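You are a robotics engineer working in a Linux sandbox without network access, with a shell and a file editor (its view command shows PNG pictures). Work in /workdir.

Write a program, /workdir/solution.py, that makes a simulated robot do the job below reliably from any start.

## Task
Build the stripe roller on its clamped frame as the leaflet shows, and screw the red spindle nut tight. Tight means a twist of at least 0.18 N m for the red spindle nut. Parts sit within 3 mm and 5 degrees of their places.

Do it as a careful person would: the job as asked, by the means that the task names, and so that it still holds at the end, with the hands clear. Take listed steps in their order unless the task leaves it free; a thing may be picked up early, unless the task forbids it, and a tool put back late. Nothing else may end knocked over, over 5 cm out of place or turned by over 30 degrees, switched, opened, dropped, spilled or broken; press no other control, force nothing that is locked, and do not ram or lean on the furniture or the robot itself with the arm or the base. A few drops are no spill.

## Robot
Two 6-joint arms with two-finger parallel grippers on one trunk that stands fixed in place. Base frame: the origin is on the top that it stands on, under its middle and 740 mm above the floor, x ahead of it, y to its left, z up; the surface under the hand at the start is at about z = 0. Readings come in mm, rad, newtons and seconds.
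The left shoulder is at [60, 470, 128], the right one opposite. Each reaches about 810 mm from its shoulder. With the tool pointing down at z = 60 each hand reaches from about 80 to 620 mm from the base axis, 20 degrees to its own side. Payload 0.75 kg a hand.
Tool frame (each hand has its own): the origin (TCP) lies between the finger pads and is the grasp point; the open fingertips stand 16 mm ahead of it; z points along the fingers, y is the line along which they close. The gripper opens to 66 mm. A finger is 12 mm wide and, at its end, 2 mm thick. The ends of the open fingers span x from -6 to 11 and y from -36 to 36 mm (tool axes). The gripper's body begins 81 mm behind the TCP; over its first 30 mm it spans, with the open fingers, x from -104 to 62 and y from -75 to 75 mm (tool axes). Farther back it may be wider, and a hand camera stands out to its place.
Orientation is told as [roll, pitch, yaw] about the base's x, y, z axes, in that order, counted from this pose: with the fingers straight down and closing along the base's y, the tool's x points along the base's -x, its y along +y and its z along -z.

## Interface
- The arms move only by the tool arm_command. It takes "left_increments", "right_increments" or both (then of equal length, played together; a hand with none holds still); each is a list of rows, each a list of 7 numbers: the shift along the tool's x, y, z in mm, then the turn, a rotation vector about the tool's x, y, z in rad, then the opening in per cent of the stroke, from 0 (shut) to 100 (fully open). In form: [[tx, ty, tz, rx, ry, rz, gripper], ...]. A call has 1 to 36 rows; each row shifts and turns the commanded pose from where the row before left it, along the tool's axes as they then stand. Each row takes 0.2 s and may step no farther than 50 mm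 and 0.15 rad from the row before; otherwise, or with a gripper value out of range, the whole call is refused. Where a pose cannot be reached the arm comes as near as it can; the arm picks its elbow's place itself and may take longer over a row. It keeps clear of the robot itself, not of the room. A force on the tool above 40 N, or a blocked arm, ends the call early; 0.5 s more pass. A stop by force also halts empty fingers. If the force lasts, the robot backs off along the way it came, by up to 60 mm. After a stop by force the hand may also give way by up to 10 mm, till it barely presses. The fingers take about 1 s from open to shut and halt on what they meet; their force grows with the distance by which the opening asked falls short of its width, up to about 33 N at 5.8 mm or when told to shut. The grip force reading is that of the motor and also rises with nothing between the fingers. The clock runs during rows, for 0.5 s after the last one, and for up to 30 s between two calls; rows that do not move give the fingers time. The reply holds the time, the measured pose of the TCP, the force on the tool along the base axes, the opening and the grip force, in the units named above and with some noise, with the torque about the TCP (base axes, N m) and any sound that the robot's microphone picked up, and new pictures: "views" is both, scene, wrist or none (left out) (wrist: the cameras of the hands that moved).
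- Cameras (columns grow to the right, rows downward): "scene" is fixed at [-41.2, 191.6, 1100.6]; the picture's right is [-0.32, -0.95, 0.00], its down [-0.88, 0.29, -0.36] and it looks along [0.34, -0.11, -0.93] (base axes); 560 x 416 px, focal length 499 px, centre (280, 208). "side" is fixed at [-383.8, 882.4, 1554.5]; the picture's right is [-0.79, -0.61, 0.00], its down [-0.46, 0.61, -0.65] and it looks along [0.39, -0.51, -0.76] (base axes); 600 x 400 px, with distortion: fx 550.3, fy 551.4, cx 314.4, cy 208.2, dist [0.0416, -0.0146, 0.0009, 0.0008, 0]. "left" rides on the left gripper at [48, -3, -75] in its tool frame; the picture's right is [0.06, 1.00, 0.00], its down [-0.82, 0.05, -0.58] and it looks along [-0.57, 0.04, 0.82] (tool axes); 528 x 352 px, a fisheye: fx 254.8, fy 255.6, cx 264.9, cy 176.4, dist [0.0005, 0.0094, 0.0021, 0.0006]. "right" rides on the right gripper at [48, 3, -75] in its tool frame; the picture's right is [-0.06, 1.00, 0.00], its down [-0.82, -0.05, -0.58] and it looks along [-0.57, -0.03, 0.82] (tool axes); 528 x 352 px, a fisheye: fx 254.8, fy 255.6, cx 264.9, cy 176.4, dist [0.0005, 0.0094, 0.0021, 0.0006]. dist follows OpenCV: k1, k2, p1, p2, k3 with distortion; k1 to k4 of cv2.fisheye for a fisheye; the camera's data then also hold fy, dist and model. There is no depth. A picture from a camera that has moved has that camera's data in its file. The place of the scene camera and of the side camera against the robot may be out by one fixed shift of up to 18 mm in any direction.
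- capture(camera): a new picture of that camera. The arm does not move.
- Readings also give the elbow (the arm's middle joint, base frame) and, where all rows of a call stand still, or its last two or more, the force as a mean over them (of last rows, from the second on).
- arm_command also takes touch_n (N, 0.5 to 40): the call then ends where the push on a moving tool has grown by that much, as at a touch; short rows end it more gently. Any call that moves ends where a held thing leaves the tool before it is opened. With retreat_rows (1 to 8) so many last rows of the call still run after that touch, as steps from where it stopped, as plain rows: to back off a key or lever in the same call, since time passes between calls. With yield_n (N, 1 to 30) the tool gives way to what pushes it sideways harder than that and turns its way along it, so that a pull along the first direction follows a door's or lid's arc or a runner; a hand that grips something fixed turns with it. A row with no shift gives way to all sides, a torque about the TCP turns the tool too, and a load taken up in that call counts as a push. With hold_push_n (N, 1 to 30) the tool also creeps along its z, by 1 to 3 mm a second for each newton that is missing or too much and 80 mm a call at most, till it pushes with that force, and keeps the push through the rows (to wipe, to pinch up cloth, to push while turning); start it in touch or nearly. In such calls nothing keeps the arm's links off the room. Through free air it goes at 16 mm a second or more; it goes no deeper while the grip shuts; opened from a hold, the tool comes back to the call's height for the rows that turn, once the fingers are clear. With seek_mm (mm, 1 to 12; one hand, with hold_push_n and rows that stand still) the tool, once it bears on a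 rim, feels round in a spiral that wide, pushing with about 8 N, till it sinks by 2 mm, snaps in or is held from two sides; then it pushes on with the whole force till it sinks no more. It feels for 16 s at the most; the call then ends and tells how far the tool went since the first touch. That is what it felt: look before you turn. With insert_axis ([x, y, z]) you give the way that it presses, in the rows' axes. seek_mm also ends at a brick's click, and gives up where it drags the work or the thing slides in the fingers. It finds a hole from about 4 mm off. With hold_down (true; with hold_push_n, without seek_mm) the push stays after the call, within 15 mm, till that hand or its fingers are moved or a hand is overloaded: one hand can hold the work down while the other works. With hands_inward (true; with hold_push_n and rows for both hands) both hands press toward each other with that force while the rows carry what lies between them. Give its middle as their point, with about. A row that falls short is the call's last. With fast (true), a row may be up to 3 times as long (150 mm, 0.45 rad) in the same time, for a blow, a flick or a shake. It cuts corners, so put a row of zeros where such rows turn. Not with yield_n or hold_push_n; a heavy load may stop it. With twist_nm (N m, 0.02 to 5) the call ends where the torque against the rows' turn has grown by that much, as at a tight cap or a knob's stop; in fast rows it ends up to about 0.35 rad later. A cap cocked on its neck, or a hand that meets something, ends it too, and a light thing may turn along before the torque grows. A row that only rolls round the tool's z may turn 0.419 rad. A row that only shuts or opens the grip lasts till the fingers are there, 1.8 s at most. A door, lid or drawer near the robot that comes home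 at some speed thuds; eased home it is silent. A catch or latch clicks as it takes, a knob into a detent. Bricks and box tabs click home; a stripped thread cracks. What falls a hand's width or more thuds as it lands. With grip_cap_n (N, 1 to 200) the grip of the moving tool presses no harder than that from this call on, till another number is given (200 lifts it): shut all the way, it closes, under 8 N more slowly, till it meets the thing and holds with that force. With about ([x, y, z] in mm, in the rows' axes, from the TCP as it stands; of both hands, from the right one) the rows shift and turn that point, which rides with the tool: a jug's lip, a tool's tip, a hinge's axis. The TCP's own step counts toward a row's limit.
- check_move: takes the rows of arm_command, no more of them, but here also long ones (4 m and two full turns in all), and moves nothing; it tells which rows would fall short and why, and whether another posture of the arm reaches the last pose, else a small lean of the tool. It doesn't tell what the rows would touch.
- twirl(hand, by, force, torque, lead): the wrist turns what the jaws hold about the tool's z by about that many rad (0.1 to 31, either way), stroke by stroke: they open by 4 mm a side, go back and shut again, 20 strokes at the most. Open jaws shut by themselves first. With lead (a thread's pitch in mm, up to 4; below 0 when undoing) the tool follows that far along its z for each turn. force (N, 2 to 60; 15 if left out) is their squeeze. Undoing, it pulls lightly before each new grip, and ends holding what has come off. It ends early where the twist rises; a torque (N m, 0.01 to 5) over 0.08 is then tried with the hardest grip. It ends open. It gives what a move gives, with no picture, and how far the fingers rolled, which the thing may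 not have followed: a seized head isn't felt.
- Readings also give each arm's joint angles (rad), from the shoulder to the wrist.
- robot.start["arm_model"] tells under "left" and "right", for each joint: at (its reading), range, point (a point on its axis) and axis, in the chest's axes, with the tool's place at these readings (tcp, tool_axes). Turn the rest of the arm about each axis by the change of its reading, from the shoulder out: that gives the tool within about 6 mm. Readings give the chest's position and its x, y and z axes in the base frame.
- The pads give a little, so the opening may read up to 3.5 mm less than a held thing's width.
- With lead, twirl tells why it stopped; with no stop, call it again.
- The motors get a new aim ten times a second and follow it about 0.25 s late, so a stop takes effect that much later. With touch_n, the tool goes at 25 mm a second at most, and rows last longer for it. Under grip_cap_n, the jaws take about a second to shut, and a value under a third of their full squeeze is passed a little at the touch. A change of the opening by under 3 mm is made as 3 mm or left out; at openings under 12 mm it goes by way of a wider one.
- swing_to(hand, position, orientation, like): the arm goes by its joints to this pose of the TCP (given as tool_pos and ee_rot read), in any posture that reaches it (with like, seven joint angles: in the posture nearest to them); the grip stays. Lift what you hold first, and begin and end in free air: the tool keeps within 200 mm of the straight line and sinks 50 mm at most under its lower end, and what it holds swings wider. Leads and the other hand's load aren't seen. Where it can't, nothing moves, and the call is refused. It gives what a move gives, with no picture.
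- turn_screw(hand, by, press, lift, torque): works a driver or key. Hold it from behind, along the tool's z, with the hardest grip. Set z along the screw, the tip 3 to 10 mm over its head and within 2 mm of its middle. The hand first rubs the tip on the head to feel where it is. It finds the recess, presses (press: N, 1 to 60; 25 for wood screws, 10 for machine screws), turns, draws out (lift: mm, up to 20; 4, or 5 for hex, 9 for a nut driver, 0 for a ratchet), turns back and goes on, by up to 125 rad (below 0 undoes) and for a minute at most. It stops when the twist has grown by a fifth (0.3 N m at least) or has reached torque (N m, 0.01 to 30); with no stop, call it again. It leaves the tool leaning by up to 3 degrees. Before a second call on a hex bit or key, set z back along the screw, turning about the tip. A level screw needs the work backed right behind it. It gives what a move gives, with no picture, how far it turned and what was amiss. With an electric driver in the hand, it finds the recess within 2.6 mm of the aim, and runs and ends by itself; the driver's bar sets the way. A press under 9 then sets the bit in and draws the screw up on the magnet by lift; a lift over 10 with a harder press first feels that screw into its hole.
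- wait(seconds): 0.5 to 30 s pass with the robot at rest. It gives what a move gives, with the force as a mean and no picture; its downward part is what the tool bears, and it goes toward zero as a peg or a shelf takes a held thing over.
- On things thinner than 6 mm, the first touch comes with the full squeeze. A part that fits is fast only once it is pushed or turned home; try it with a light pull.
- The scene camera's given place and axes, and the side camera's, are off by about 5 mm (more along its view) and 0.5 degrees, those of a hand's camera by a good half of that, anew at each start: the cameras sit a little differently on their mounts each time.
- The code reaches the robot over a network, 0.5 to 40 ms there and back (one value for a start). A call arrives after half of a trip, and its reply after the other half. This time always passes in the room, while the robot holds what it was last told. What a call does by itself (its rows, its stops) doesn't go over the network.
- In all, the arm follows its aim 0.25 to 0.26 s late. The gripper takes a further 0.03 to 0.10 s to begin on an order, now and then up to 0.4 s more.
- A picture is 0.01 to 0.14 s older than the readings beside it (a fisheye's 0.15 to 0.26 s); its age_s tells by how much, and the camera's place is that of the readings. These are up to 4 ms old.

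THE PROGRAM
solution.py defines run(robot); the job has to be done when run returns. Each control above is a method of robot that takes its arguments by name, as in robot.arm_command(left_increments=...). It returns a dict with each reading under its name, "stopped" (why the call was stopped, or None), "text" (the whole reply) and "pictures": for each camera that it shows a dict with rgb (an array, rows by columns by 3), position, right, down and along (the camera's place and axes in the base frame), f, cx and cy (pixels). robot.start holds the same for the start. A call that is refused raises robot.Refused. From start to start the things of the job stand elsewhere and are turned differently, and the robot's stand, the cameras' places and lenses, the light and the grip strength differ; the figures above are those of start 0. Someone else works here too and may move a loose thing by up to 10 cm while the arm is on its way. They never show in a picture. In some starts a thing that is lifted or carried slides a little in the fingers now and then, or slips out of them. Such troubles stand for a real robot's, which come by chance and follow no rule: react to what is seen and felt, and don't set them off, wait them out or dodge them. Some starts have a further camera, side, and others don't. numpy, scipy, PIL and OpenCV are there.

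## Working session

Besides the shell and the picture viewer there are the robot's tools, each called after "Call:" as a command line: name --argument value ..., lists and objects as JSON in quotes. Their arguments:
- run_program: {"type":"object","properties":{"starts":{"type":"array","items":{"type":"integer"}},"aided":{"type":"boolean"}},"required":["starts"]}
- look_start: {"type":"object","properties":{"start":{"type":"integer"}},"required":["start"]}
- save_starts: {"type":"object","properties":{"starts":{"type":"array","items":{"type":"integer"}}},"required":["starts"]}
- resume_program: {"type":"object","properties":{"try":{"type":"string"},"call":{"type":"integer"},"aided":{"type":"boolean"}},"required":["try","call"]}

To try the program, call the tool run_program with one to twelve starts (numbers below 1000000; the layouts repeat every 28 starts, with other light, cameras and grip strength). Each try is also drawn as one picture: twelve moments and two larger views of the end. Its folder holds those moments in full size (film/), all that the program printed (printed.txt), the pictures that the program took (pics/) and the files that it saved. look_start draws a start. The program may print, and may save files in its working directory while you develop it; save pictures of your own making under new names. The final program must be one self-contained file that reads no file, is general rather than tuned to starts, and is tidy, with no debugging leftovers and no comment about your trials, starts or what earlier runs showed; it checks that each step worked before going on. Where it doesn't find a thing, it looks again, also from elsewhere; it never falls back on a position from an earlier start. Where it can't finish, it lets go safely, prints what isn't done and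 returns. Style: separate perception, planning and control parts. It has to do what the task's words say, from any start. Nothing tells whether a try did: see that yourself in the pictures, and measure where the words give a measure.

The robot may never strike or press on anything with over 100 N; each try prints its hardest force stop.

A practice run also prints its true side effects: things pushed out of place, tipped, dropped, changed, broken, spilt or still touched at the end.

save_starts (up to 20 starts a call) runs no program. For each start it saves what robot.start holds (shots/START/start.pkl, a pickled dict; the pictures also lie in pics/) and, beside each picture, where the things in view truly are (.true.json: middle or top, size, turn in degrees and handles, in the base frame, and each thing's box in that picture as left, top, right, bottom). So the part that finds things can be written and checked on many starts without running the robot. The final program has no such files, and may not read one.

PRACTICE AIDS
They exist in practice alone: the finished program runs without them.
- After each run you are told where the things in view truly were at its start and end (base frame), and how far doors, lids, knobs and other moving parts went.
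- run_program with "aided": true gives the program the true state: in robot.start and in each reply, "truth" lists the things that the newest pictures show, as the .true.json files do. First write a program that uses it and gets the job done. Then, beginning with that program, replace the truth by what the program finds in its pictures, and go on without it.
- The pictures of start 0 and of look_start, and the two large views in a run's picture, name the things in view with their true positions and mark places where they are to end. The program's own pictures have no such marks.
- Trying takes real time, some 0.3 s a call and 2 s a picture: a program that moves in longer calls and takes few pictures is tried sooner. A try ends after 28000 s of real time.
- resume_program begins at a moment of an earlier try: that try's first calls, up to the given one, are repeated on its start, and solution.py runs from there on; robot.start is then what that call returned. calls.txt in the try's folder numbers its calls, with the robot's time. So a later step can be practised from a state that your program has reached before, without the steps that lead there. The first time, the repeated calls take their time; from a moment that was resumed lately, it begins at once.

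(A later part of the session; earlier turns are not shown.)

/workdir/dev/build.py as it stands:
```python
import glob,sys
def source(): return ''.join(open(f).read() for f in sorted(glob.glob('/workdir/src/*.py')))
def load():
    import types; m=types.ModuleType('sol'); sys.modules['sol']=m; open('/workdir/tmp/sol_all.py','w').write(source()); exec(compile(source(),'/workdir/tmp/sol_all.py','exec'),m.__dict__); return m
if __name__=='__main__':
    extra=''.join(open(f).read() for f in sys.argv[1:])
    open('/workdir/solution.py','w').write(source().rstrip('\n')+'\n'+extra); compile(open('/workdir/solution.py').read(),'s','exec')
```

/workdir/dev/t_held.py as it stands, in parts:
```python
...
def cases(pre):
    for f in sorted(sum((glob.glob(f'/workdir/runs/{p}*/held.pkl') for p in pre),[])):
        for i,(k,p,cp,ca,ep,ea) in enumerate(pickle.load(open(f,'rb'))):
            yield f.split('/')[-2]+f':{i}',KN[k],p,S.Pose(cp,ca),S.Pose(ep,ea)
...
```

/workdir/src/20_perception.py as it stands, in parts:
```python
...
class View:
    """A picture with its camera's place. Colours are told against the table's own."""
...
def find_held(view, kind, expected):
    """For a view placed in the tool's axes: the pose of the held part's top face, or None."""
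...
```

```bash
cd /workdir && cat > /tmp/a.py <<'E'
import sys; sys.path.insert(0,'/workdir/dev')
from t_held import *
R={}
for name,k,p,cam,e in cases(['014','015','020']):
    v=S.View(p,cam); top,q=S.find_held(v,k,e)
    if top is None: print(name,'NONE'); continue
    d=top.position-e.position
    R.setdefault(name.split(':')[0],[]).append(f"{k.name.split()[1][0] if k not in (S.ORANGE,S.NUT) else k.name[0].upper()}{d[0]:+.0f}/{d[2]:+.0f}")
for k,r in R.items(): print(k,' '.join(r))
E
python3 /tmp/a.py; cat dev/t_slide.py; python3 dev/t_slide.py 020 | tail -30
```

```text
014_start0 O+1/-1 y-1/+2 b+1/-0 b-1/+2 w-0/-0 b-1/+2
014_start19 O+1/-1 y+0/+0 b+0/-0 b+0/-0 w+1/-2 b-0/+3 b-0/-0 y+0/-0 O+1/-1 R+0/-2
014_start2 O+1/-1 y+1/-0 b+1/-1 b-0/+1 w+0/-1 b-0/+1 b+1/-2 y-1/+2 O+0/+0 R+1/-2
014_start7 O+1/-1 y-0/-0 b+0/-2 b-0/+0 w+0/+2 b-0/+2 b+1/-1 y-1/+2 O-0/+0 R+1/+0
015_start1 O+1/-2 y-0/+0 b+0/-2 b-0/-1 w+1/-2 b+0/-1 b+1/-1 y-0/+0 O+1/-2 O+1/-1 R+1/-2 R+1/-2
015_start10 O+1/-2 y-0/+1 b+0/-0 b-0/+0 w+1/-2 w+0/+1 b+0/-1 b+0/-2 b+1/-1 y-1/+1 O+1/-1 O-0/-0 R-1/+1
015_start11 y-0/+1 O-0/-0 y-0/+2 b+1/-1 b+1/-1 b-0/+1 w+1/-1 b-1/+0 b-0/+0 b+0/-1 b-1/-1 y-1/+0 O-0/-0
015_start16 w+1/-2 O+1/-1 O+1/-1 y-0/+0 b+0/-1 b+0/-0 w+1/-0 b+0/+1 b-0/-0 b+0/-1 b+1/-1 y-0/+1 O+1/-1 O+1/-1 R+0/-1
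015_start21 O+1/-2 y-0/+0 b+1/-1 b-0/-0 w+1/-2 b+0/-1 b+0/-0 b+1/-1 y+1/+0 y-1/+1 O+1/-0 R+2/-4 R+1/-1
015_start23 O+1/-1 y-1/+1 b+1/-3 b-1/+1 w-0/+1 b-0/-1 b+0/-1 y-0/-1 O+1/-1 R+2/-2 R-1/+0
015_start24 O+1/+0 y+1/+1 y+1/-0 b+1/-0 b+0/-0 w+2/-2 b+1/-0 b+1/+0 b+0/+0 y-0/+0 y-0/+0 O+1/-1 O+1/+2 R-0/-0 R-0/-1
015_start26 O+0/-1 y-0/+1 b+1/-3 b+0/-1 w+1/-2 w+2/-3 b+0/-0 b+0/-1 b+1/-1 y-1/+2 O+0/-0 O+1/-1 R-0/-1
015_start27 O+0/-0 O+0/-1 y+0/+1 b+0/-2 b-1/+1 w+1/-2 b-0/+1 b+1/-2 y-0/+1 y+0/+0 O+0/+0 O+0/-1 R-0/-1
015_start3 O+1/-1 y-0/+0 b+1/-2 b-0/+0 w-1/+2 w+1/-1 b+0/-0 b-0/+4 b+1/-1 b+0/-0 y+0/+1 y-0/+0 O+0/+0 O-0/+1 R+0/+0
015_start4 b-0/+0 O+1/-1 y-0/+1 b+1/-2 b+1/-1 b-0/+1 w+2/-3 b+0/-2 b-1/+1 b+0/-1 b+1/-1 y+0/-2
015_start5 O+1/-1 y+0/+2 b+1/-2 b-1/+2 w+1/-1 w+0/-1 b-1/+3 b-0/+0 b+1/-1 y-1/+2 O+0/-0 O+1/-1 R-3/+4 R+0/+0
020_start101 O-0/+3 y-1/+1 b+1/-2 b+1/-0 w-0/-0 b-1/+1 b-0/+1 b+0/-2 b-0/-1 y-1/+7 O+0/-1 O+0/+1 R+0/+0
020_start102 b-1/+2 O+1/-1 y-1/+1 b-0/-1 b+0/+0 w-0/+0 w+1/-3 b+0/-0 b+1/-1 b+0/-2 y-0/+1 O+1/+0 O+0/-1 R-0/-1
020_start104 O-0/+0 y-0/-0 y+1/-1 b+1/-2 b+0/-1 w+2/-2 b-1/+1 b+1/-2 y+0/-1 y+0/-0 O+1/-0 R+0/-1
020_start11 y-1/+6 O+1/-1 y-0/+0 b+1/-2 b+1/-2 b+1/+0 w+1/-1 b-0/+0 b+0/+0 b+0/-1 b-0/-0 y-0/+0 O-0/+0 R+1/-2 R+0/+0
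020_start4 O-1/+1 y-1/+3 b+0/-1 b+1/-1 b-0/-0 w+2/-4 b-0/-2 b-0/+1 b+0/-1 b+0/-2 y-0/+9 O+1/-0 O+1/-3 R+1/-1 R-1/+0
020_start90 O+0/-0 y-0/+0 b-0/+0 b-0/+1 w+1/-0 b-1/+2 b+0/-0 b+1/-1 b+0/-1 y+0/-0 O+1/-0 O+0/+0 R+1/-3
020_start92 O-0/+1 y-1/+3 b+0/-0 b-0/-0 w+1/-0 b-0/-1 b-0/+0 b+0/-0 b-0/+1 y-1/+1 O-1/+2 R-1/+0
020_start93 O+1/-1 y+0/-1 b+1/-3 b-0/+1 w+1/-1 b+0/-2 b-0/+0 b+0/-2 y-1/+1 O+0/-1 R+1/-2
020_start96 O+0/-0 y+1/+2 b+1/-1 b+0/+1 w+0/-1 b-1/+4 b-0/+0 b+1/-1 b-0/-0 y-0/+1 O+0/-0 R-0/-1
020_start97 O+0/-2 y-0/+1 b+1/-1 b+0/-1 w+1/-1 b-0/+0 b+0/-1 b+0/-1 y-0/+1 y-0/+0 y-0/+0 O+0/-1 O+0/-1 R+0/-2
020_start98 O+1/-1 y-0/+0 b+0/-1 b-0/+1 w-0/+0 b-0/-1 b+0/+2 b+0/-2 y-0/+1 y-0/+0 O-0/+1 O+1/-1 R+1/-1
020_start99 O+1/-2 y+1/-3 b+1/-2 b-1/+2 w+1/-3 b-0/-0 b-0/+0 b+1/-1 y-0/+0 O-0/+1 O-0/-0 R+1/-3
import glob,re,sys,numpy as np
for f in sorted(glob.glob(f'/workdir/runs/{sys.argv[1]}*/trace.txt')):
    out=[];k=''
    for l in open(f):
        if 'choose ==' in l: k=l.split('==')[1].split()[1][:3]+('' if 'right tilt 0.0' in l else '*')
        if 'find_held' in l:
            v=[np.array(x.split(),float) for x in re.findall(r'\[([^\]]*)\]',l)]
            if len(v)<4: out.append(k+':NONE'); continue
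            d=v[2]-v[0]; a=v[3][0]-v[1][0]
            if abs(d[0])>2 or not -3<d[2]<2 or abs(a)>4: out.append(f"{k}:{d[0]:.1f},{d[2]:.1f},{a:.0f}°(q{l.split('q')[-1].strip()})")
    t=open(f).read()
    print(f.split('/')[-2],' '.join(out),'| seeks',t.count('seek_mm'),'stops',len(re.findall('stopped in row(?!.*twist)',t)),'reach',t.count('out of reach'), 'maxF',max(float(np.linalg.norm(eval(x))) for x in re.findall(r' F(\[[^\]]*\])',t)).__round__())
020_start101 end:-0.3,2.7,2°(q0.77) yel:-1.1,7.6,-2°(q0.70) | seeks 0 stops 1 reach 0 maxF 17
020_start102 whi:0.6,-3.4,0°(q0.77) spi:-1.9,-1.8,-9°(q0.70) | seeks 0 stops 1 reach 0 maxF 12
020_start104 whi:2.5,-1.9,1°(q0.62) spi:-1.7,-1.8,-9°(q0.75) | seeks 1 stops 2 reach 0 maxF 14
020_start11 :-1.1,5.7,-1°(q0.72) bla:2.8,-1.6,15°(q0.70) spi*:1.7,-2.1,12°(q0.76) | seeks 0 stops 1 reach 1 maxF 15
020_start4 yel:-0.8,3.2,-1°(q0.72) whi:1.7,-3.7,1°(q0.79) yel:-0.3,9.0,-0°(q0.81) end:1.4,-3.2,3°(q0.71) | seeks 0 stops 1 reach 0 maxF 13
020_start90 spi:2.0,-3.3,2°(q0.72) | seeks 0 stops 1 reach 0 maxF 14
020_start92 yel:-1.2,3.4,-0°(q0.72) whi:-1.2,1.3,-4°(q0.74) end:-0.8,2.1,-1°(q0.81) | seeks 0 stops 1 reach 0 maxF 11
020_start93 bla:0.9,-3.2,1°(q0.81) spi:-1.2,-2.4,-10°(q0.74) | seeks 1 stops 1 reach 0 maxF 14
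020_start96 yel:0.9,2.1,0°(q0.73) blu*:-1.5,4.5,-1°(q0.78) bla*:2.1,-0.7,14°(q0.86) | seeks 0 stops 1 reach 0 maxF 14
020_start97 end*:0.3,-1.4,5°(q0.90) | seeks 0 stops 1 reach 0 maxF 16
020_start98  | seeks 0 stops 1 reach 0 maxF 14
020_start99 spi:0.5,-3.1,0°(q0.72) | seeks 0 stops 1 reach 0 maxF 20
```

```bash
cd /workdir && python3 dev/build.py dev/wrap.py && (time timeout 550 python3 dev/dry2.py 3 1 0.02 | tail -12)
```

```text
orange[279.  27.]q1.00 yellow[323. -48.]q1.00 black[ 130. -351.]q1.00 blue[ 199. -116.]q1.00 white[ 403. -276.]q1.00 blue[ 210. -344.]q1.00 black[122. -28.]q1.00 yellow[460.  20.]q1.00 orange[ 328. -441.]q1.00 red[ 229. -428.]q1.00
Trying again: the wide yellow ring slipped out of the fingers
Trying again: the wide yellow ring slipped out of the fingers
    wind_nut wound 0.42 idle 0.08
    run_nut_down wound in 2 strokes
real 35 cpu 35
t 435.59999999999934
real	0m35.105s
user	0m35.106s
sys	0m0.182s
```

Call:
run_program --starts '[106,109,123,115,116,117,119,108,105,107,110,111]'

```text
start 106: the program ran to its end; ended at 614 s after 335 calls; force stops 0; side effects: none; picture: runs/021_start106/film.png
truly, at the start (base frame, mm): orange end disc middle [215.0, -188.0, 5.0], turned -40.0 degrees; wide yellow ring middle [447.0, 112.0, 13.0], turned 41.0 degrees; short black spacer middle [275.0, -364.0, 5.0], turned -141.0 degrees; narrow blue ring middle [163.0, 24.0, 7.0], turned -108.0 degrees; long white spacer middle [120.0, -167.0, 10.0], turned 178.0 degrees; narrow blue ring middle [100.0, 111.0, 7.0], turned -126.0 degrees; short black spacer middle [229.0, -85.0, 5.0], turned 12.0 degrees; wide yellow ring middle [313.0, -13.0, 13.0], turned 78.0 degrees; orange end disc middle [423.0, -101.0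, 5.0], turned 133.0 degrees; red spindle nut middle [210.0, -302.0, 8.0], turned 86.0 degrees; stencil frame middle [313.0, 510.0, 22.0], turned -90.0 degrees; blue clamp bar middle [227.0, 510.0, 6.0], turned -90.0 degrees; blank stencil middle [432.0, 510.0, 8.0], turned -89.0 degrees; letter stencil middle [435.0, 441.0, 8.0], turned -88.0 degrees; letter stencil middle [432.0, 372.0, 8.0], turned -92.0 degrees; letter stencil middle [435.0, 579.0, 8.0], turned -92.0 degrees
truly, at the end (base frame, mm): orange end disc middle [325.0, -125.0, 47.0], turned -60.0 degrees; wide yellow ring middle [325.0, -125.0, 157.0], turned -3.0 degrees; short black spacer middle [325.0, -125.0, 139.0], turned -35.0 degrees; narrow blue ring middle [325.0, -125.0, 94.0], turned -135.0 degrees; long white spacer middle [325.0, -125.0, 111.0], turned 156.0 degrees; narrow blue ring middle [325.0, -125.0, 127.0], turned -11.0 degrees; short black spacer middle [325.0, -125.0, 83.0], turned 2.0 degrees; wide yellow ring middle [325.0, -125.0, 65.0], turned 67.0 degrees; orange end disc middle [325.0, -125.0, 175.0], turned 127.0 degrees; red spindle nut middle [325.0, -125.0, 188.0], turned -86.0 degrees; stencil frame middle [313.0, 510.0, 22.0], turned -90.0 degrees; blue clamp bar middle [227.0, 510.0, 6.0], turned -90.0 degrees; letter stencil middle [435.0, 441.0, 8.0], turned -88.0 degrees; blank stencil middle [432.0, 510.0, 8.0], turned -89.0 degrees; letter stencil middle [432.0, 372.0, 8.0], turned -92.0 degrees; letter stencil middle [435.0, 579.0, 8.0], turned -92.0 degrees
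    wind_nut wound 0.30 idle 0.04
    run_nut_down wound in 8 strokes
real 1234 cpu 66

start 109: the program ran to its end; ended at 652 s after 354 calls; force stops 0; side effects: none; picture: runs/021_start109/film.png
truly, at the start (base frame, mm): orange end disc middle [408.0, -49.0, 5.0], turned 143.0 degrees; wide yellow ring middle [447.0, -224.0, 13.0], turned -6.0 degrees; short black spacer middle [324.0, -433.0, 5.0], turned -26.0 degrees; narrow blue ring middle [317.0, 9.0, 7.0], turned 83.0 degrees; long white spacer middle [403.0, 60.0, 10.0], turned -124.0 degrees; narrow blue ring middle [419.0, -365.0, 7.0], turned 8.0 degrees; short black spacer middle [402.0, -161.0, 5.0], turned -150.0 degrees; wide yellow ring middle [203.0, 26.0, 13.0], turned 2.0 degrees; orange end disc middle [212.0, -376.0, 5.0], turned -46.0 degrees; red spindle nut middle [240.0, -109.0, 8.0], turned 111.0 degrees; stencil frame middle [313.0, 510.0, 22.0], turned -90.0 degrees; blue clamp bar middle [227.0, 510.0, 6.0], turned -90.0 degrees; letter stencil middle [435.0, 441.0, 8.0], turned -88.0 degrees; blank stencil middle [432.0, 510.0, 8.0], turned -89.0 degrees; letter stencil middle [432.0, 372.0, 8.0], turned -92.0 degrees; letter stencil middle [435.0, 579.0, 8.0], turned -92.0 degrees
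truly, at the end (base frame, mm): orange end disc middle [325.0, -125.0, 47.0], turned 146.0 degrees; wide yellow ring middle [325.0, -125.0, 65.0], turned -27.0 degrees; short black spacer middle [325.0, -125.0, 139.0], turned 29.0 degrees; narrow blue ring middle [325.0, -125.0, 94.0], turned 74.0 degrees; long white spacer middle [324.0, -125.0, 111.0], turned -171.0 degrees; narrow blue ring middle [325.0, -125.0, 127.0], turned 36.0 degrees; short black spacer middle [325.0, -125.0, 83.0], turned -82.0 degrees; wide yellow ring middle [325.0, -125.0, 157.0], turned -38.0 degrees; orange end disc middle [325.0, -125.0, 175.0], turned -95.0 degrees; red spindle nut middle [325.0, -125.0, 188.0], turned -132.0 degrees; stencil frame middle [313.0, 510.0, 22.0], turned -90.0 degrees; blue clamp bar middle [227.0, 510.0, 6.0], turned -90.0 degrees; letter stencil middle [435.0, 441.0, 8.0], turned -88.0 degrees; blank stencil middle [432.0, 510.0, 8.0], turned -89.0 degrees; letter stencil middle [432.0, 372.0, 8.0], turned -92.0 degrees; letter stencil middle [435.0, 579.0, 8.0], turned -92.0 degrees
Trying again: the wide yellow ring is not where it was
    wind_nut wound 0.45 idle 0.04
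    run_nut_down wound in 8 strokes
real 1264 cpu 70

start 123: the program ran to its end; ended at 722 s after 390 calls; force stops 0; side effects: none; picture: runs/021_start123/film.png
truly, at the start (base frame, mm): orange end disc middle [203.0, 33.0, 5.0], turned 169.0 degrees; wide yellow ring middle [347.0, -46.0, 13.0], turned 54.0 degrees; short black spacer middle [353.0, -274.0, 5.0], turned 35.0 degrees; narrow blue ring middle [172.0, -84.0, 7.0], turned -40.0 degrees; long white spacer middle [67.0, -157.0, 10.0], turned 152.0 degrees; narrow blue ring middle [154.0, -334.0, 7.0], turned 21.0 degrees; short black spacer middle [296.0, 179.0, 5.0], turned 92.0 degrees; wide yellow ring middle [339.0, -143.0, 13.0], turned 161.0 degrees; orange end disc middle [313.0, -431.0, 5.0], turned 70.0 degrees; red spindle nut middle [228.0, -360.0, 8.0], turned -122.0 degrees; stencil frame middle [263.0, 510.0, 22.0], turned -90.0 degrees; letter stencil middle [385.0, 441.0, 8.0], turned -88.0 degrees; blank stencil middle [382.0, 510.0, 8.0], turned -89.0 degrees; blue clamp bar middle [177.0, 510.0, 6.0], turned -90.0 degrees; letter stencil middle [382.0, 372.0, 8.0], turned -92.0 degrees; letter stencil middle [385.0, 579.0, 8.0], turned -92.0 degrees
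truly, at the end (base frame, mm): orange end disc middle [275.0, -125.0, 175.0], turned 158.0 degrees; wide yellow ring middle [275.0, -125.0, 65.0], turned 55.0 degrees; short black spacer middle [275.0, -125.0, 139.0], turned 100.0 degrees; narrow blue ring middle [275.0, -125.0, 94.0], turned -17.0 degrees; long white spacer middle [275.0, -125.0, 111.0], turned 117.0 degrees; narrow blue ring middle [276.0, -125.0, 127.0], turned 16.0 degrees; short black spacer middle [275.0, -125.0, 83.0], turned 48.0 degrees; wide yellow ring middle [275.0, -125.0, 157.0], turned 169.0 degrees; orange end disc middle [275.0, -125.0, 47.0], turned 112.0 degrees; red spindle nut middle [275.0, -125.0, 188.0], turned 147.0 degrees; stencil frame middle [263.0, 510.0, 22.0], turned -90.0 degrees; letter stencil middle [385.0, 441.0, 8.0], turned -88.0 degrees; blank stencil middle [382.0, 510.0, 8.0], turned -89.0 degrees; letter stencil middle [382.0, 372.0, 8.0], turned -92.0 degrees; blue clamp bar middle [177.0, 510.0, 6.0], turned -90.0 degrees; letter stencil middle [385.0, 579.0, 8.0], turned -92.0 degrees
Trying again: the orange end disc is not where it was
    wind_nut wound 0.41 idle 0.03
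    run_nut_down wound in 8 strokes
real 1396 cpu 101

start 115: the program ran to its end; ended at 622 s after 344 calls; force stops 0; side effects: none; picture: runs/021_start115/film.png
truly, at the start (base frame, mm): orange end disc middle [280.0, 27.0, 5.0], turned -88.0 degrees; wide yellow ring middle [323.0, -48.0, 13.0], turned -110.0 degrees; short black spacer middle [130.0, -351.0, 5.0], turned 168.0 degrees; narrow blue ring middle [199.0, -116.0, 7.0], turned -89.0 degrees; long white spacer middle [403.0, -276.0, 10.0], turned 177.0 degrees; narrow blue ring middle [210.0, -344.0, 7.0], turned 164.0 degrees; short black spacer middle [122.0, -28.0, 5.0], turned 58.0 degrees; wide yellow ring middle [460.0, 20.0, 13.0], turned -2.0 degrees; orange end disc middle [328.0, -441.0, 5.0], turned 40.0 degrees; red spindle nut middle [229.0, -429.0, 8.0], turned 135.0 degrees; stencil frame middle [313.0, 460.0, 22.0], turned -90.0 degrees; blue clamp bar middle [227.0, 460.0, 6.0], turned -90.0 degrees; blank stencil middle [432.0, 460.0, 8.0], turned -89.0 degrees; letter stencil middle [435.0, 529.0, 8.0], turned -92.0 degrees; letter stencil middle [435.0, 391.0, 8.0], turned -88.0 degrees; letter stencil middle [432.0, 598.0, 8.0], turned -88.0 degrees
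truly, at the end (base frame, mm): orange end disc middle [325.0, -175.0, 47.0], turned -105.0 degrees; wide yellow ring middle [325.0, -175.0, 65.0], turned -122.0 degrees; short black spacer middle [325.0, -175.0, 139.0], turned 155.0 degrees; narrow blue ring middle [325.0, -175.0, 94.0], turned -110.0 degrees; long white spacer middle [325.0, -175.0, 111.0], turned -151.0 degrees; narrow blue ring middle [325.0, -175.0, 127.0], turned 142.0 degrees; short black spacer middle [325.0, -175.0, 83.0], turned 31.0 degrees; wide yellow ring middle [325.0, -175.0, 157.0], turned -5.0 degrees; orange end disc middle [325.0, -175.0, 175.0], turned 123.0 degrees; red spindle nut middle [325.0, -175.0, 188.0], turned 44.0 degrees; stencil frame middle [313.0, 460.0, 22.0], turned -90.0 degrees; blue clamp bar middle [227.0, 460.0, 6.0], turned -90.0 degrees; blank stencil middle [432.0, 460.0, 8.0], turned -89.0 degrees; letter stencil middle [435.0, 529.0, 8.0], turned -92.0 degrees; letter stencil middle [435.0, 391.0, 8.0], turned -88.0 degrees; letter stencil middle [432.0, 598.0, 8.0], turned -88.0 degrees
Trying again: the orange end disc is not where it was
    wind_nut wound 0.44 idle 0.04
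    run_nut_down wound in 8 strokes
real 1246 cpu 84

start 116: the program ran to its end; ended at 713 s after 393 calls; force stops 0; side effects: none; picture: runs/021_start116/film.png
truly, at the start (base frame, mm): orange end disc middle [53.0, -83.0, 5.0], turned -177.0 degrees; wide yellow ring middle [328.0, -17.0, 13.0], turned -84.0 degrees; short black spacer middle [112.0, -309.0, 5.0], turned -41.0 degrees; narrow blue ring middle [384.0, 83.0, 7.0], turned 20.0 degrees; long white spacer middle [391.0, -179.0, 10.0], turned 151.0 degrees; narrow blue ring middle [200.0, -181.0, 7.0], turned -178.0 degrees; short black spacer middle [158.0, 147.0, 5.0], turned 90.0 degrees; wide yellow ring middle [363.0, -281.0, 13.0], turned 96.0 degrees; orange end disc middle [214.0, -417.0, 5.0], turned 176.0 degrees; red spindle nut middle [66.0, 48.0, 8.0], turned 1.0 degrees; stencil frame middle [263.0, 510.0, 22.0], turned -90.0 degrees; blank stencil middle [382.0, 510.0, 8.0], turned -89.0 degrees; letter stencil middle [385.0, 441.0, 8.0], turned -88.0 degrees; blue clamp bar middle [177.0, 510.0, 6.0], turned -90.0 degrees; letter stencil middle [382.0, 372.0, 8.0], turned -92.0 degrees; letter stencil middle [385.0, 579.0, 8.0], turned -92.0 degrees
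truly, at the end (base frame, mm): orange end disc middle [275.0, -125.0, 47.0], turned -74.0 degrees; wide yellow ring middle [275.0, -125.0, 157.0], turned -79.0 degrees; short black spacer middle [275.0, -125.0, 139.0], turned -52.0 degrees; narrow blue ring middle [275.0, -125.0, 127.0], turned 34.0 degrees; long white spacer middle [275.0, -125.0, 111.0], turned 152.0 degrees; narrow blue ring middle [275.0, -125.0, 94.0], turned 178.0 degrees; short black spacer middle [275.0, -125.0, 83.0], turned 73.0 degrees; wide yellow ring middle [275.0, -125.0, 65.0], turned -178.0 degrees; orange end disc middle [275.0, -125.0, 175.0], turned -144.0 degrees; red spindle nut middle [275.0, -125.0, 188.0], turned 176.0 degrees; stencil frame middle [263.0, 510.0, 22.0], turned -90.0 degrees; letter stencil middle [385.0, 441.0, 8.0], turned -88.0 degrees; blank stencil middle [382.0, 510.0, 8.0], turned -89.0 degrees; blue clamp bar middle [177.0, 510.0, 6.0], turned -90.0 degrees; letter stencil middle [382.0, 372.0, 8.0], turned -92.0 degrees; letter stencil middle [385.0, 579.0, 8.0], turned -92.0 degrees
Trying again: the wide yellow ring is not where it was
    wind_nut wound 0.36 idle 0.04
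    run_nut_down wound in 8 strokes
real 1371 cpu 87

start 117: the program ran to its end; ended at 659 s after 353 calls; force stops 0; side effects: none; picture: runs/021_start117/film.png
truly, at the start (base frame, mm): orange end disc middle [153.0, 68.0, 5.0], turned 51.0 degrees; wide yellow ring middle [434.0, -311.0, 13.0], turned -92.0 degrees; short black spacer middle [235.0, -166.0, 5.0], turned 135.0 degrees; narrow blue ring middle [357.0, 56.0, 7.0], turned -21.0 degrees; long white spacer middle [469.0, 41.0, 10.0], turned 80.0 degrees; narrow blue ring middle [455.0, -227.0, 7.0], turned 142.0 degrees; short black spacer middle [106.0, -113.0, 5.0], turned -53.0 degrees; wide yellow ring middle [412.0, -54.0, 13.0], turned 98.0 degrees; orange end disc middle [106.0, -194.0, 5.0], turned -134.0 degrees; red spindle nut middle [379.0, -174.0, 8.0], turned -74.0 degrees; stencil frame middle [313.0, 460.0, 22.0], turned -90.0 degrees; blue clamp bar middle [227.0, 460.0, 6.0], turned -90.0 degrees; blank stencil middle [432.0, 460.0, 8.0], turned -89.0 degrees; letter stencil middle [435.0, 529.0, 8.0], turned -92.0 degrees; letter stencil middle [435.0, 391.0, 8.0], turned -88.0 degrees; letter stencil middle [432.0, 598.0, 8.0], turned -88.0 degrees
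truly, at the end (base frame, mm): orange end disc middle [325.0, -175.0, 47.0], turned 19.0 degrees; wide yellow ring middle [325.0, -175.0, 157.0], turned -88.0 degrees; short black spacer middle [325.0, -175.0, 139.0], turned 43.0 degrees; narrow blue ring middle [325.0, -175.0, 127.0], turned -30.0 degrees; long white spacer middle [326.0, -175.0, 111.0], turned 26.0 degrees; narrow blue ring middle [326.0, -175.0, 94.0], turned 48.0 degrees; short black spacer middle [325.0, -175.0, 83.0], turned -88.0 degrees; wide yellow ring middle [325.0, -175.0, 65.0], turned 97.0 degrees; orange end disc middle [325.0, -175.0, 175.0], turned -167.0 degrees; red spindle nut middle [325.0, -175.0, 188.0], turned 96.0 degrees; stencil frame middle [313.0, 460.0, 22.0], turned -90.0 degrees; blue clamp bar middle [227.0, 460.0, 6.0], turned -90.0 degrees; blank stencil middle [432.0, 460.0, 8.0], turned -89.0 degrees; letter stencil middle [435.0, 529.0, 8.0], turned -92.0 degrees; letter stencil middle [435.0, 391.0, 8.0], turned -88.0 degrees; letter stencil middle [432.0, 598.0, 8.0], turned -88.0 degrees
Trying again: the narrow blue ring is not where it was
Trying again: the narrow blue ring is not where it was
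    wind_nut wound 0.43 idle 0.05
    run_nut_down wound in 8 strokes
real 1278 cpu 85

start 119: the program ran to its end; ended at 635 s after 348 calls; force stops 0; side effects: none; picture: runs/021_start119/film.png
truly, at the start (base frame, mm): orange end disc middle [190.0, 26.0, 5.0], turned 83.0 degrees; wide yellow ring middle [317.0, 84.0, 13.0], turned -2.0 degrees; short black spacer middle [135.0, -316.0, 5.0], turned 72.0 degrees; narrow blue ring middle [95.0, -152.0, 7.0], turned -61.0 degrees; long white spacer middle [341.0, -97.0, 10.0], turned 56.0 degrees; narrow blue ring middle [264.0, -445.0, 7.0], turned 95.0 degrees; short black spacer middle [113.0, 47.0, 5.0], turned 113.0 degrees; wide yellow ring middle [185.0, -169.0, 13.0], turned 118.0 degrees; orange end disc middle [354.0, -241.0, 5.0], turned -13.0 degrees; red spindle nut middle [379.0, -322.0, 8.0], turned -89.0 degrees; stencil frame middle [263.0, 460.0, 22.0], turned -90.0 degrees; blank stencil middle [382.0, 460.0, 8.0], turned -89.0 degrees; letter stencil middle [385.0, 529.0, 8.0], turned -92.0 degrees; stripe roller leaflet middle [520.0, -244.0, 133.0], turned -87.0 degrees; letter stencil middle [385.0, 391.0, 8.0], turned -88.0 degrees; blue clamp bar middle [177.0, 460.0, 6.0], turned -90.0 degrees
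truly, at the end (base frame, mm): orange end disc middle [275.0, -175.0, 47.0], turned 79.0 degrees; wide yellow ring middle [275.0, -175.0, 157.0], turned -45.0 degrees; short black spacer middle [276.0, -174.0, 139.0], turned 90.0 degrees; narrow blue ring middle [275.0, -175.0, 94.0], turned -92.0 degrees; long white spacer middle [275.0, -174.0, 111.0], turned 40.0 degrees; narrow blue ring middle [275.0, -175.0, 127.0], turned -148.0 degrees; short black spacer middle [275.0, -175.0, 83.0], turned 95.0 degrees; wide yellow ring middle [275.0, -175.0, 65.0], turned 20.0 degrees; orange end disc middle [275.0, -175.0, 175.0], turned 4.0 degrees; red spindle nut middle [275.0, -175.0, 188.0], turned -156.0 degrees; stencil frame middle [263.0, 460.0, 22.0], turned -90.0 degrees; blank stencil middle [382.0, 460.0, 8.0], turned -89.0 degrees; letter stencil middle [385.0, 529.0, 8.0], turned -92.0 degrees; letter stencil middle [385.0, 391.0, 8.0], turned -88.0 degrees; blue clamp bar middle [177.0, 460.0, 6.0], turned -90.0 degrees; stencil leaflet middle [559.0, 460.0, 133.0], turned -90.0 degrees
    wind_nut wound 0.33 idle 0.05
    run_nut_down wound in 8 strokes
real 1262 cpu 67

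start 108: the program ran to its end; ended at 730 s after 375 calls; force stops 0; side effects: none; picture: runs/021_start108/film.png
truly, at the start (base frame, mm): orange end disc middle [249.0, -153.0, 5.0], turned -159.0 degrees; wide yellow ring middle [324.0, 106.0, 13.0], turned -177.0 degrees; short black spacer middle [173.0, -186.0, 5.0], turned -113.0 degrees; narrow blue ring middle [215.0, 93.0, 7.0], turned 117.0 degrees; long white spacer middle [227.0, -4.0, 10.0], turned -83.0 degrees; narrow blue ring middle [102.0, -263.0, 7.0], turned 91.0 degrees; short black spacer middle [430.0, -179.0, 5.0], turned 96.0 degrees; wide yellow ring middle [507.0, 90.0, 13.0], turned 95.0 degrees; orange end disc middle [257.0, -308.0, 5.0], turned 125.0 degrees; red spindle nut middle [410.0, 45.0, 8.0], turned -70.0 degrees; stencil frame middle [313.0, 510.0, 22.0], turned -90.0 degrees; blue clamp bar middle [227.0, 510.0, 6.0], turned -90.0 degrees; blank stencil middle [432.0, 510.0, 8.0], turned -89.0 degrees; letter stencil middle [435.0, 441.0, 8.0], turned -88.0 degrees; letter stencil middle [432.0, 372.0, 8.0], turned -92.0 degrees; letter stencil middle [435.0, 579.0, 8.0], turned -92.0 degrees
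truly, at the end (base frame, mm): orange end disc middle [325.0, -125.0, 47.0], turned 68.0 degrees; wide yellow ring middle [325.0, -125.0, 65.0], turned 129.0 degrees; short black spacer middle [325.0, -124.0, 83.0], turned -130.0 degrees; narrow blue ring middle [325.0, -125.0, 94.0], turned -137.0 degrees; long white spacer middle [325.0, -125.0, 111.0], turned -101.0 degrees; narrow blue ring middle [325.0, -125.0, 127.0], turned 64.0 degrees; short black spacer middle [325.0, -124.0, 139.0], turned 80.0 degrees; wide yellow ring middle [325.0, -125.0, 157.0], turned 61.0 degrees; orange end disc middle [325.0, -125.0, 175.0], turned 62.0 degrees; red spindle nut middle [325.0, -125.0, 188.0], turned 86.0 degrees; stencil frame middle [313.0, 510.0, 22.0], turned -90.0 degrees; blue clamp bar middle [227.0, 510.0, 6.0], turned -90.0 degrees; letter stencil middle [435.0, 441.0, 8.0], turned -88.0 degrees; blank stencil middle [432.0, 510.0, 8.0], turned -89.0 degrees; letter stencil middle [432.0, 372.0, 8.0], turned -92.0 degrees; letter stencil middle [435.0, 579.0, 8.0], turned -92.0 degrees
    wind_nut wound 0.34 idle 0.06
    run_nut_down wound in 8 strokes
real 1433 cpu 99

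start 105: the program ran to its end; ended at 627 s after 331 calls; force stops 0; side effects: none; picture: runs/021_start105/film.png
truly, at the start (base frame, mm): orange end disc middle [87.0, -35.0, 5.0], turned 55.0 degrees; wide yellow ring middle [453.0, -201.0, 13.0], turned -155.0 degrees; short black spacer middle [261.0, -407.0, 5.0], turned 80.0 degrees; narrow blue ring middle [212.0, -341.0, 7.0], turned 158.0 degrees; long white spacer middle [289.0, 35.0, 10.0], turned 91.0 degrees; narrow blue ring middle [242.0, -544.0, 7.0], turned 26.0 degrees; short black spacer middle [234.0, -274.0, 5.0], turned -81.0 degrees; wide yellow ring middle [472.0, 81.0, 13.0], turned 90.0 degrees; orange end disc middle [391.0, -511.0, 5.0], turned 42.0 degrees; red spindle nut middle [343.0, -434.0, 8.0], turned 127.0 degrees; stencil leaflet middle [609.0, 460.0, 133.0], turned -90.0 degrees; blank stencil middle [432.0, 460.0, 8.0], turned -89.0 degrees; stencil frame middle [313.0, 460.0, 22.0], turned -90.0 degrees; letter stencil middle [435.0, 529.0, 8.0], turned -92.0 degrees; letter stencil middle [435.0, 391.0, 8.0], turned -88.0 degrees; letter stencil middle [432.0, 598.0, 8.0], turned -88.0 degrees
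truly, at the end (base frame, mm): orange end disc middle [325.0, -175.0, 175.0], turned 107.0 degrees; wide yellow ring middle [326.0, -175.0, 157.0], turned 163.0 degrees; short black spacer middle [325.0, -175.0, 139.0], turned -51.0 degrees; narrow blue ring middle [326.0, -175.0, 127.0], turned 116.0 degrees; long white spacer middle [325.0, -175.0, 111.0], turned 72.0 degrees; narrow blue ring middle [325.0, -175.0, 94.0], turned 36.0 degrees; short black spacer middle [325.0, -175.0, 83.0], turned 125.0 degrees; wide yellow ring middle [325.0, -175.0, 65.0], turned 33.0 degrees; orange end disc middle [325.0, -175.0, 47.0], turned 89.0 degrees; red spindle nut middle [325.0, -175.0, 188.0], turned 31.0 degrees; stencil frame middle [313.0, 460.0, 22.0], turned -90.0 degrees; blue clamp bar middle [227.0, 460.0, 6.0], turned -90.0 degrees; blank stencil middle [432.0, 460.0, 8.0], turned -89.0 degrees; letter stencil middle [435.0, 529.0, 8.0], turned -92.0 degrees; letter stencil middle [435.0, 391.0, 8.0], turned -88.0 degrees; letter stencil middle [432.0, 598.0, 8.0], turned -88.0 degrees
Trying again: the wide yellow ring is not where it was
    wind_nut wound 0.37 idle 0.06
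    run_nut_down wound in 8 strokes
real 1218 cpu 63

start 107: the program ran to its end; ended at 594 s after 340 calls; force stops 0; side effects: none; picture: runs/021_start107/film.png
truly, at the start (base frame, mm): orange end disc middle [165.0, -283.0, 5.0], turned -33.0 degrees; wide yellow ring middle [357.0, -260.0, 13.0], turned -45.0 degrees; short black spacer middle [360.0, -429.0, 5.0], turned -155.0 degrees; narrow blue ring middle [275.0, -465.0, 7.0], turned -18.0 degrees; long white spacer middle [168.0, 92.0, 10.0], turned -14.0 degrees; narrow blue ring middle [132.0, -62.0, 7.0], turned 109.0 degrees; short black spacer middle [267.0, 10.0, 5.0], turned -67.0 degrees; wide yellow ring middle [340.0, -15.0, 13.0], turned 137.0 degrees; orange end disc middle [182.0, -190.0, 5.0], turned 24.0 degrees; red spindle nut middle [83.0, -333.0, 8.0], turned 112.0 degrees; stencil frame middle [263.0, 460.0, 22.0], turned -90.0 degrees; blank stencil middle [382.0, 460.0, 8.0], turned -89.0 degrees; letter stencil middle [385.0, 529.0, 8.0], turned -92.0 degrees; letter stencil middle [385.0, 391.0, 8.0], turned -88.0 degrees; blue clamp bar middle [177.0, 460.0, 6.0], turned -90.0 degrees; stencil leaflet middle [559.0, 460.0, 133.0], turned -90.0 degrees
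truly, at the end (base frame, mm): orange end disc middle [275.0, -175.0, 47.0], turned -115.0 degrees; wide yellow ring middle [275.0, -175.0, 157.0], turned -37.0 degrees; short black spacer middle [275.0, -175.0, 139.0], turned -110.0 degrees; narrow blue ring middle [276.0, -175.0, 127.0], turned 94.0 degrees; long white spacer middle [275.0, -175.0, 111.0], turned -18.0 degrees; narrow blue ring middle [275.0, -175.0, 94.0], turned 94.0 degrees; short black spacer middle [275.0, -175.0, 83.0], turned -86.0 degrees; wide yellow ring middle [275.0, -175.0, 65.0], turned 132.0 degrees; orange end disc middle [275.0, -175.0, 175.0], turned -79.0 degrees; red spindle nut middle [275.0, -175.0, 188.0], turned -69.0 degrees; stencil frame middle [263.0, 460.0, 22.0], turned -90.0 degrees; blank stencil middle [382.0, 460.0, 8.0], turned -89.0 degrees; letter stencil middle [385.0, 529.0, 8.0], turned -92.0 degrees; letter stencil middle [385.0, 391.0, 8.0], turned -88.0 degrees; blue clamp bar middle [177.0, 460.0, 6.0], turned -90.0 degrees; stencil leaflet middle [559.0, 460.0, 133.0], turned -90.0 degrees
Trying again: the narrow blue ring is not where it was
Trying again: the narrow blue ring is not where it was
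Trying again: the fingers missed the long white spacer
    wind_nut wound 0.31 idle 0.05
    run_nut_down wound in 8 strokes
real 1212 cpu 62

start 110: the program ran to its end; ended at 610 s after 335 calls; force stops 0; side effects: none; picture: runs/021_start110/film.png
truly, at the start (base frame, mm): orange end disc middle [311.0, -39.0, 5.0], turned -169.0 degrees; wide yellow ring middle [428.0, -67.0, 13.0], turned -41.0 degrees; short black spacer middle [435.0, -158.0, 5.0], turned 26.0 degrees; narrow blue ring middle [91.0, -328.0, 7.0], turned 38.0 degrees; long white spacer middle [436.0, 53.0, 10.0], turned -84.0 degrees; narrow blue ring middle [147.0, -232.0, 7.0], turned 75.0 degrees; short black spacer middle [134.0, -132.0, 5.0], turned -157.0 degrees; wide yellow ring middle [425.0, -321.0, 13.0], turned 137.0 degrees; orange end disc middle [327.0, -499.0, 5.0], turned 10.0 degrees; red spindle nut middle [226.0, -509.0, 8.0], turned 157.0 degrees; stencil frame middle [313.0, 410.0, 22.0], turned -90.0 degrees; blue clamp bar middle [227.0, 410.0, 6.0], turned -90.0 degrees; letter stencil middle [435.0, 479.0, 8.0], turned -92.0 degrees; blank stencil middle [432.0, 410.0, 8.0], turned -89.0 degrees; letter stencil middle [432.0, 548.0, 8.0], turned -88.0 degrees; letter stencil middle [435.0, 341.0, 8.0], turned -88.0 degrees
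truly, at the end (base frame, mm): orange end disc middle [325.0, -225.0, 47.0], turned 180.0 degrees; wide yellow ring middle [325.0, -225.0, 65.0], turned -35.0 degrees; short black spacer middle [325.0, -225.0, 139.0], turned -90.0 degrees; narrow blue ring middle [325.0, -225.0, 127.0], turned 4.0 degrees; long white spacer middle [325.0, -224.0, 111.0], turned -138.0 degrees; narrow blue ring middle [325.0, -225.0, 94.0], turned 50.0 degrees; short black spacer middle [325.0, -225.0, 83.0], turned 174.0 degrees; wide yellow ring middle [325.0, -225.0, 157.0], turned 127.0 degrees; orange end disc middle [325.0, -225.0, 175.0], turned 121.0 degrees; red spindle nut middle [325.0, -225.0, 188.0], turned 87.0 degrees; stencil frame middle [313.0, 410.0, 22.0], turned -90.0 degrees; blue clamp bar middle [227.0, 410.0, 6.0], turned -90.0 degrees; letter stencil middle [435.0, 479.0, 8.0], turned -92.0 degrees; blank stencil middle [432.0, 410.0, 8.0], turned -89.0 degrees; letter stencil middle [432.0, 548.0, 8.0], turned -88.0 degrees; letter stencil middle [435.0, 341.0, 8.0], turned -88.0 degrees
    wind_nut wound 0.33 idle 0.05
    run_nut_down wound in 8 strokes
real 1232 cpu 66

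start 111: the program ran to its end; ended at 664 s after 352 calls; force stops 0; side effects: none; picture: runs/021_start111/film.png
truly, at the start (base frame, mm): orange end disc middle [359.0, 153.0, 5.0], turned -119.0 degrees; wide yellow ring middle [331.0, -39.0, 13.0], turned 140.0 degrees; short black spacer middle [192.0, -182.0, 5.0], turned 73.0 degrees; narrow blue ring middle [379.0, -202.0, 7.0], turned -161.0 degrees; long white spacer middle [87.0, -91.0, 10.0], turned -87.0 degrees; narrow blue ring middle [260.0, -517.0, 7.0], turned -26.0 degrees; short black spacer middle [137.0, -46.0, 5.0], turned -170.0 degrees; wide yellow ring middle [377.0, 55.0, 13.0], turned -58.0 degrees; orange end disc middle [149.0, -327.0, 5.0], turned -40.0 degrees; red spindle nut middle [241.0, -3.0, 8.0], turned 89.0 degrees; stencil frame middle [263.0, 510.0, 22.0], turned -90.0 degrees; letter stencil middle [385.0, 441.0, 8.0], turned -88.0 degrees; blank stencil middle [382.0, 510.0, 8.0], turned -89.0 degrees; blue clamp bar middle [177.0, 510.0, 6.0], turned -90.0 degrees; letter stencil middle [382.0, 372.0, 8.0], turned -92.0 degrees; letter stencil middle [385.0, 579.0, 8.0], turned -92.0 degrees
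truly, at the end (base frame, mm): orange end disc middle [275.0, -125.0, 47.0], turned -163.0 degrees; wide yellow ring middle [275.0, -125.0, 65.0], turned 137.0 degrees; short black spacer middle [275.0, -125.0, 139.0], turned -64.0 degrees; narrow blue ring middle [275.0, -125.0, 94.0], turned -142.0 degrees; long white spacer middle [275.0, -125.0, 111.0], turned -113.0 degrees; narrow blue ring middle [275.0, -125.0, 127.0], turned -85.0 degrees; short black spacer middle [275.0, -125.0, 83.0], turned 162.0 degrees; wide yellow ring middle [275.0, -125.0, 157.0], turned -110.0 degrees; orange end disc middle [275.0, -125.0, 175.0], turned -40.0 degrees; red spindle nut middle [275.0, -125.0, 188.0], turned -78.0 degrees; stencil frame middle [263.0, 510.0, 22.0], turned -90.0 degrees; letter stencil middle [385.0, 441.0, 8.0], turned -88.0 degrees; blank stencil middle [382.0, 510.0, 8.0], turned -89.0 degrees; letter stencil middle [382.0, 372.0, 8.0], turned -92.0 degrees; letter stencil middle [385.0, 579.0, 8.0], turned -92.0 degrees; blue clamp bar middle [177.0, 510.0, 6.0], turned -90.0 degrees
Trying again: the wide yellow ring is not where it was
    wind_nut wound 0.35 idle 0.05
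    run_nut_down wound in 8 strokes
real 1288 cpu 74
```

```bash
cd /workdir; cp solution.py tmp/sol_021.py; python3 dev/t_slide.py 021; grep -l leant runs/021*/* 2>/dev/null | head; grep -n -B22 -A6 "fingers missed" runs/021_start107/trace.txt | cut -c1-220
```

```text
021_start105 spi*:1.5,-4.1,-6°(q0.75) | seeks 0 stops 1 reach 0 maxF 16
021_start106  | seeks 0 stops 1 reach 0 maxF 17
021_start107 spi*:1.9,-3.5,-1°(q0.76) | seeks 0 stops 1 reach 0 maxF 19
021_start108 blu:0.0,4.2,-0°(q0.80) | seeks 0 stops 1 reach 0 maxF 14
021_start109  | seeks 0 stops 1 reach 0 maxF 13
021_start110 whi*:0.8,-4.8,1°(q0.74) whi:1.8,-3.0,0°(q0.78) | seeks 0 stops 1 reach 0 maxF 13
021_start111 end*:0.6,0.9,4°(q0.88) | seeks 0 stops 1 reach 0 maxF 13
021_start115  | seeks 0 stops 1 reach 0 maxF 13
021_start116 end:1.3,-3.8,2°(q0.86) | seeks 0 stops 1 reach 0 maxF 15
021_start117 whi*:1.5,-3.4,-1°(q0.77) spi*:-3.8,3.6,-4°(q0.65) | seeks 0 stops 1 reach 0 maxF 14
021_start119 bla:0.7,-3.2,-2°(q0.77) spi*:-1.8,0.4,-8°(q0.65) | seeks 0 stops 1 reach 0 maxF 15
021_start123 spi*:-1.6,-0.1,-7°(q0.63) | seeks 0 stops 1 reach 0 maxF 11
runs/021_start105/solution.py
runs/021_start106/solution.py
runs/021_start107/solution.py
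runs/021_start108/solution.py
runs/021_start109/solution.py
runs/021_start110/solution.py
runs/021_start111/solution.py
runs/021_start115/solution.py
runs/021_start116/solution.py
runs/021_start117/solution.py
204- #120 t223 r n6 [223.4, -248.6, 251.4] op66.0 g0.1 F[4.4, 5.2, 2.8] Tz0.04   
205- #121 pic right
206-    height_on_spindle seated narrow blue ring -1.5
207- #122 pic scene
208-    choose == long white spacer [166.04  91.93  20.  ] right tilt 0.0 room 78.0 open 48.0
209- #123 t228 r n17 [169.5, 88.1, 54.4] op66.0 g0.0 F[-2.8, -14.6, -0.6] Tz-0.01   
210- #124 t229 r n2 [170.0, 88.4, 54.2] op48.0 g0.1 F[-2.6, -13.4, -0.9] Tz0.01   
211- #125 pic right
212- #126 t231 r n5 [169.7, 95.2, 30.1] op48.0 g0.0 F[0.9, 3.6, 2.5] Tz-0.02   
213-    slide miss [-0.04 -1.57  5.67] [ 0.5   0.44 -0.04] trim [0.24 4.8  0.  ] z 33.3
214- #127 t233 r n8 [167.9, 91.9, 15.1] op48.0 g0.1 F[1.1, 8.9, 0.5] Tz0.03   
215-    slide miss [1.74 1.71 9.63] [ 0.82 -0.23 -0.1 ] trim [0.19 3.23 5.67] z 18.4
216- #128 t234 r n2 [168.7, 92.8, 15.2] op48.0 g0.0 F[1.6, 7.5, 0.8] Tz0.01   
217-    slide miss [0.94 0.81 2.53] [ 0.6  -0.14 -0.1 ] trim [ 1.93  4.94 14.  ] z 18.5
218- #129 t235 r n2 [170.1, 93.3, 15.2] op48.0 g0.0 F[0.6, 4.3, 1.0] Tz-0.02   
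219-    slide miss [-0.47  0.3   2.52] [ 0.3  -0.16 -0.2 ] trim [ 2.87  5.75 14.  ] z 18.5
220- #130 t236 r n2 [170.3, 94.9, 15.2] op48.0 g0.1 F[1.6, 10.8, 0.6] Tz0.01   
221-    slide miss [-0.67 -1.3   2.51] [-0.09 -0.06  0.03] trim [ 2.4   6.06 14.  ] z 18.5
222- #131 t237 r n2 [170.3, 93.6, 12.6] op48.0 g0.0 F[3.4, 19.1, 0.7] Tz0.01   
223-    slide miss [-0.68  0.    5.11] [ 0.02 -0.13 -0.02] trim [ 1.73  4.76 14.  ] z 15.9
224- #132 t238 r n5 [170.3, 91.9, 46.1] op48.0 g0.0 F[1.9, 4.6, -3.3] Tz0.01   
225-    slide miss [-0.63  1.8  13.69] [ 0.59  0.25 -0.07] trim [1.04 2.85 0.  ] z 49.3
226:Trying again: the fingers missed the long white spacer
227-    choose == long white spacer [165.71  92.24  20.  ] right tilt 0.0 room 78.0 open 48.0
228- #133 t241 r n5 [170.7, 89.4, 49.5] op48.0 g0.0 F[3.8, 17.7, -0.2] Tz0.01   
229- #134 pic right
230- #135 t243 r n7 [170.9, 93.9, 30.5] op48.0 g0.0 F[1.2, 6.5, 1.3] Tz0.03   
231-    slide miss [-0.36 -0.42  5.08] [-0.09  0.68  0.31] trim [0.09 3.75 0.  ] z 33.9
232- #136 t245 r n7 [169.1, 93.9, 25.9] op48.0 g0.1 F[0.6, 0.4, 2.4] Tz-0.03   
```

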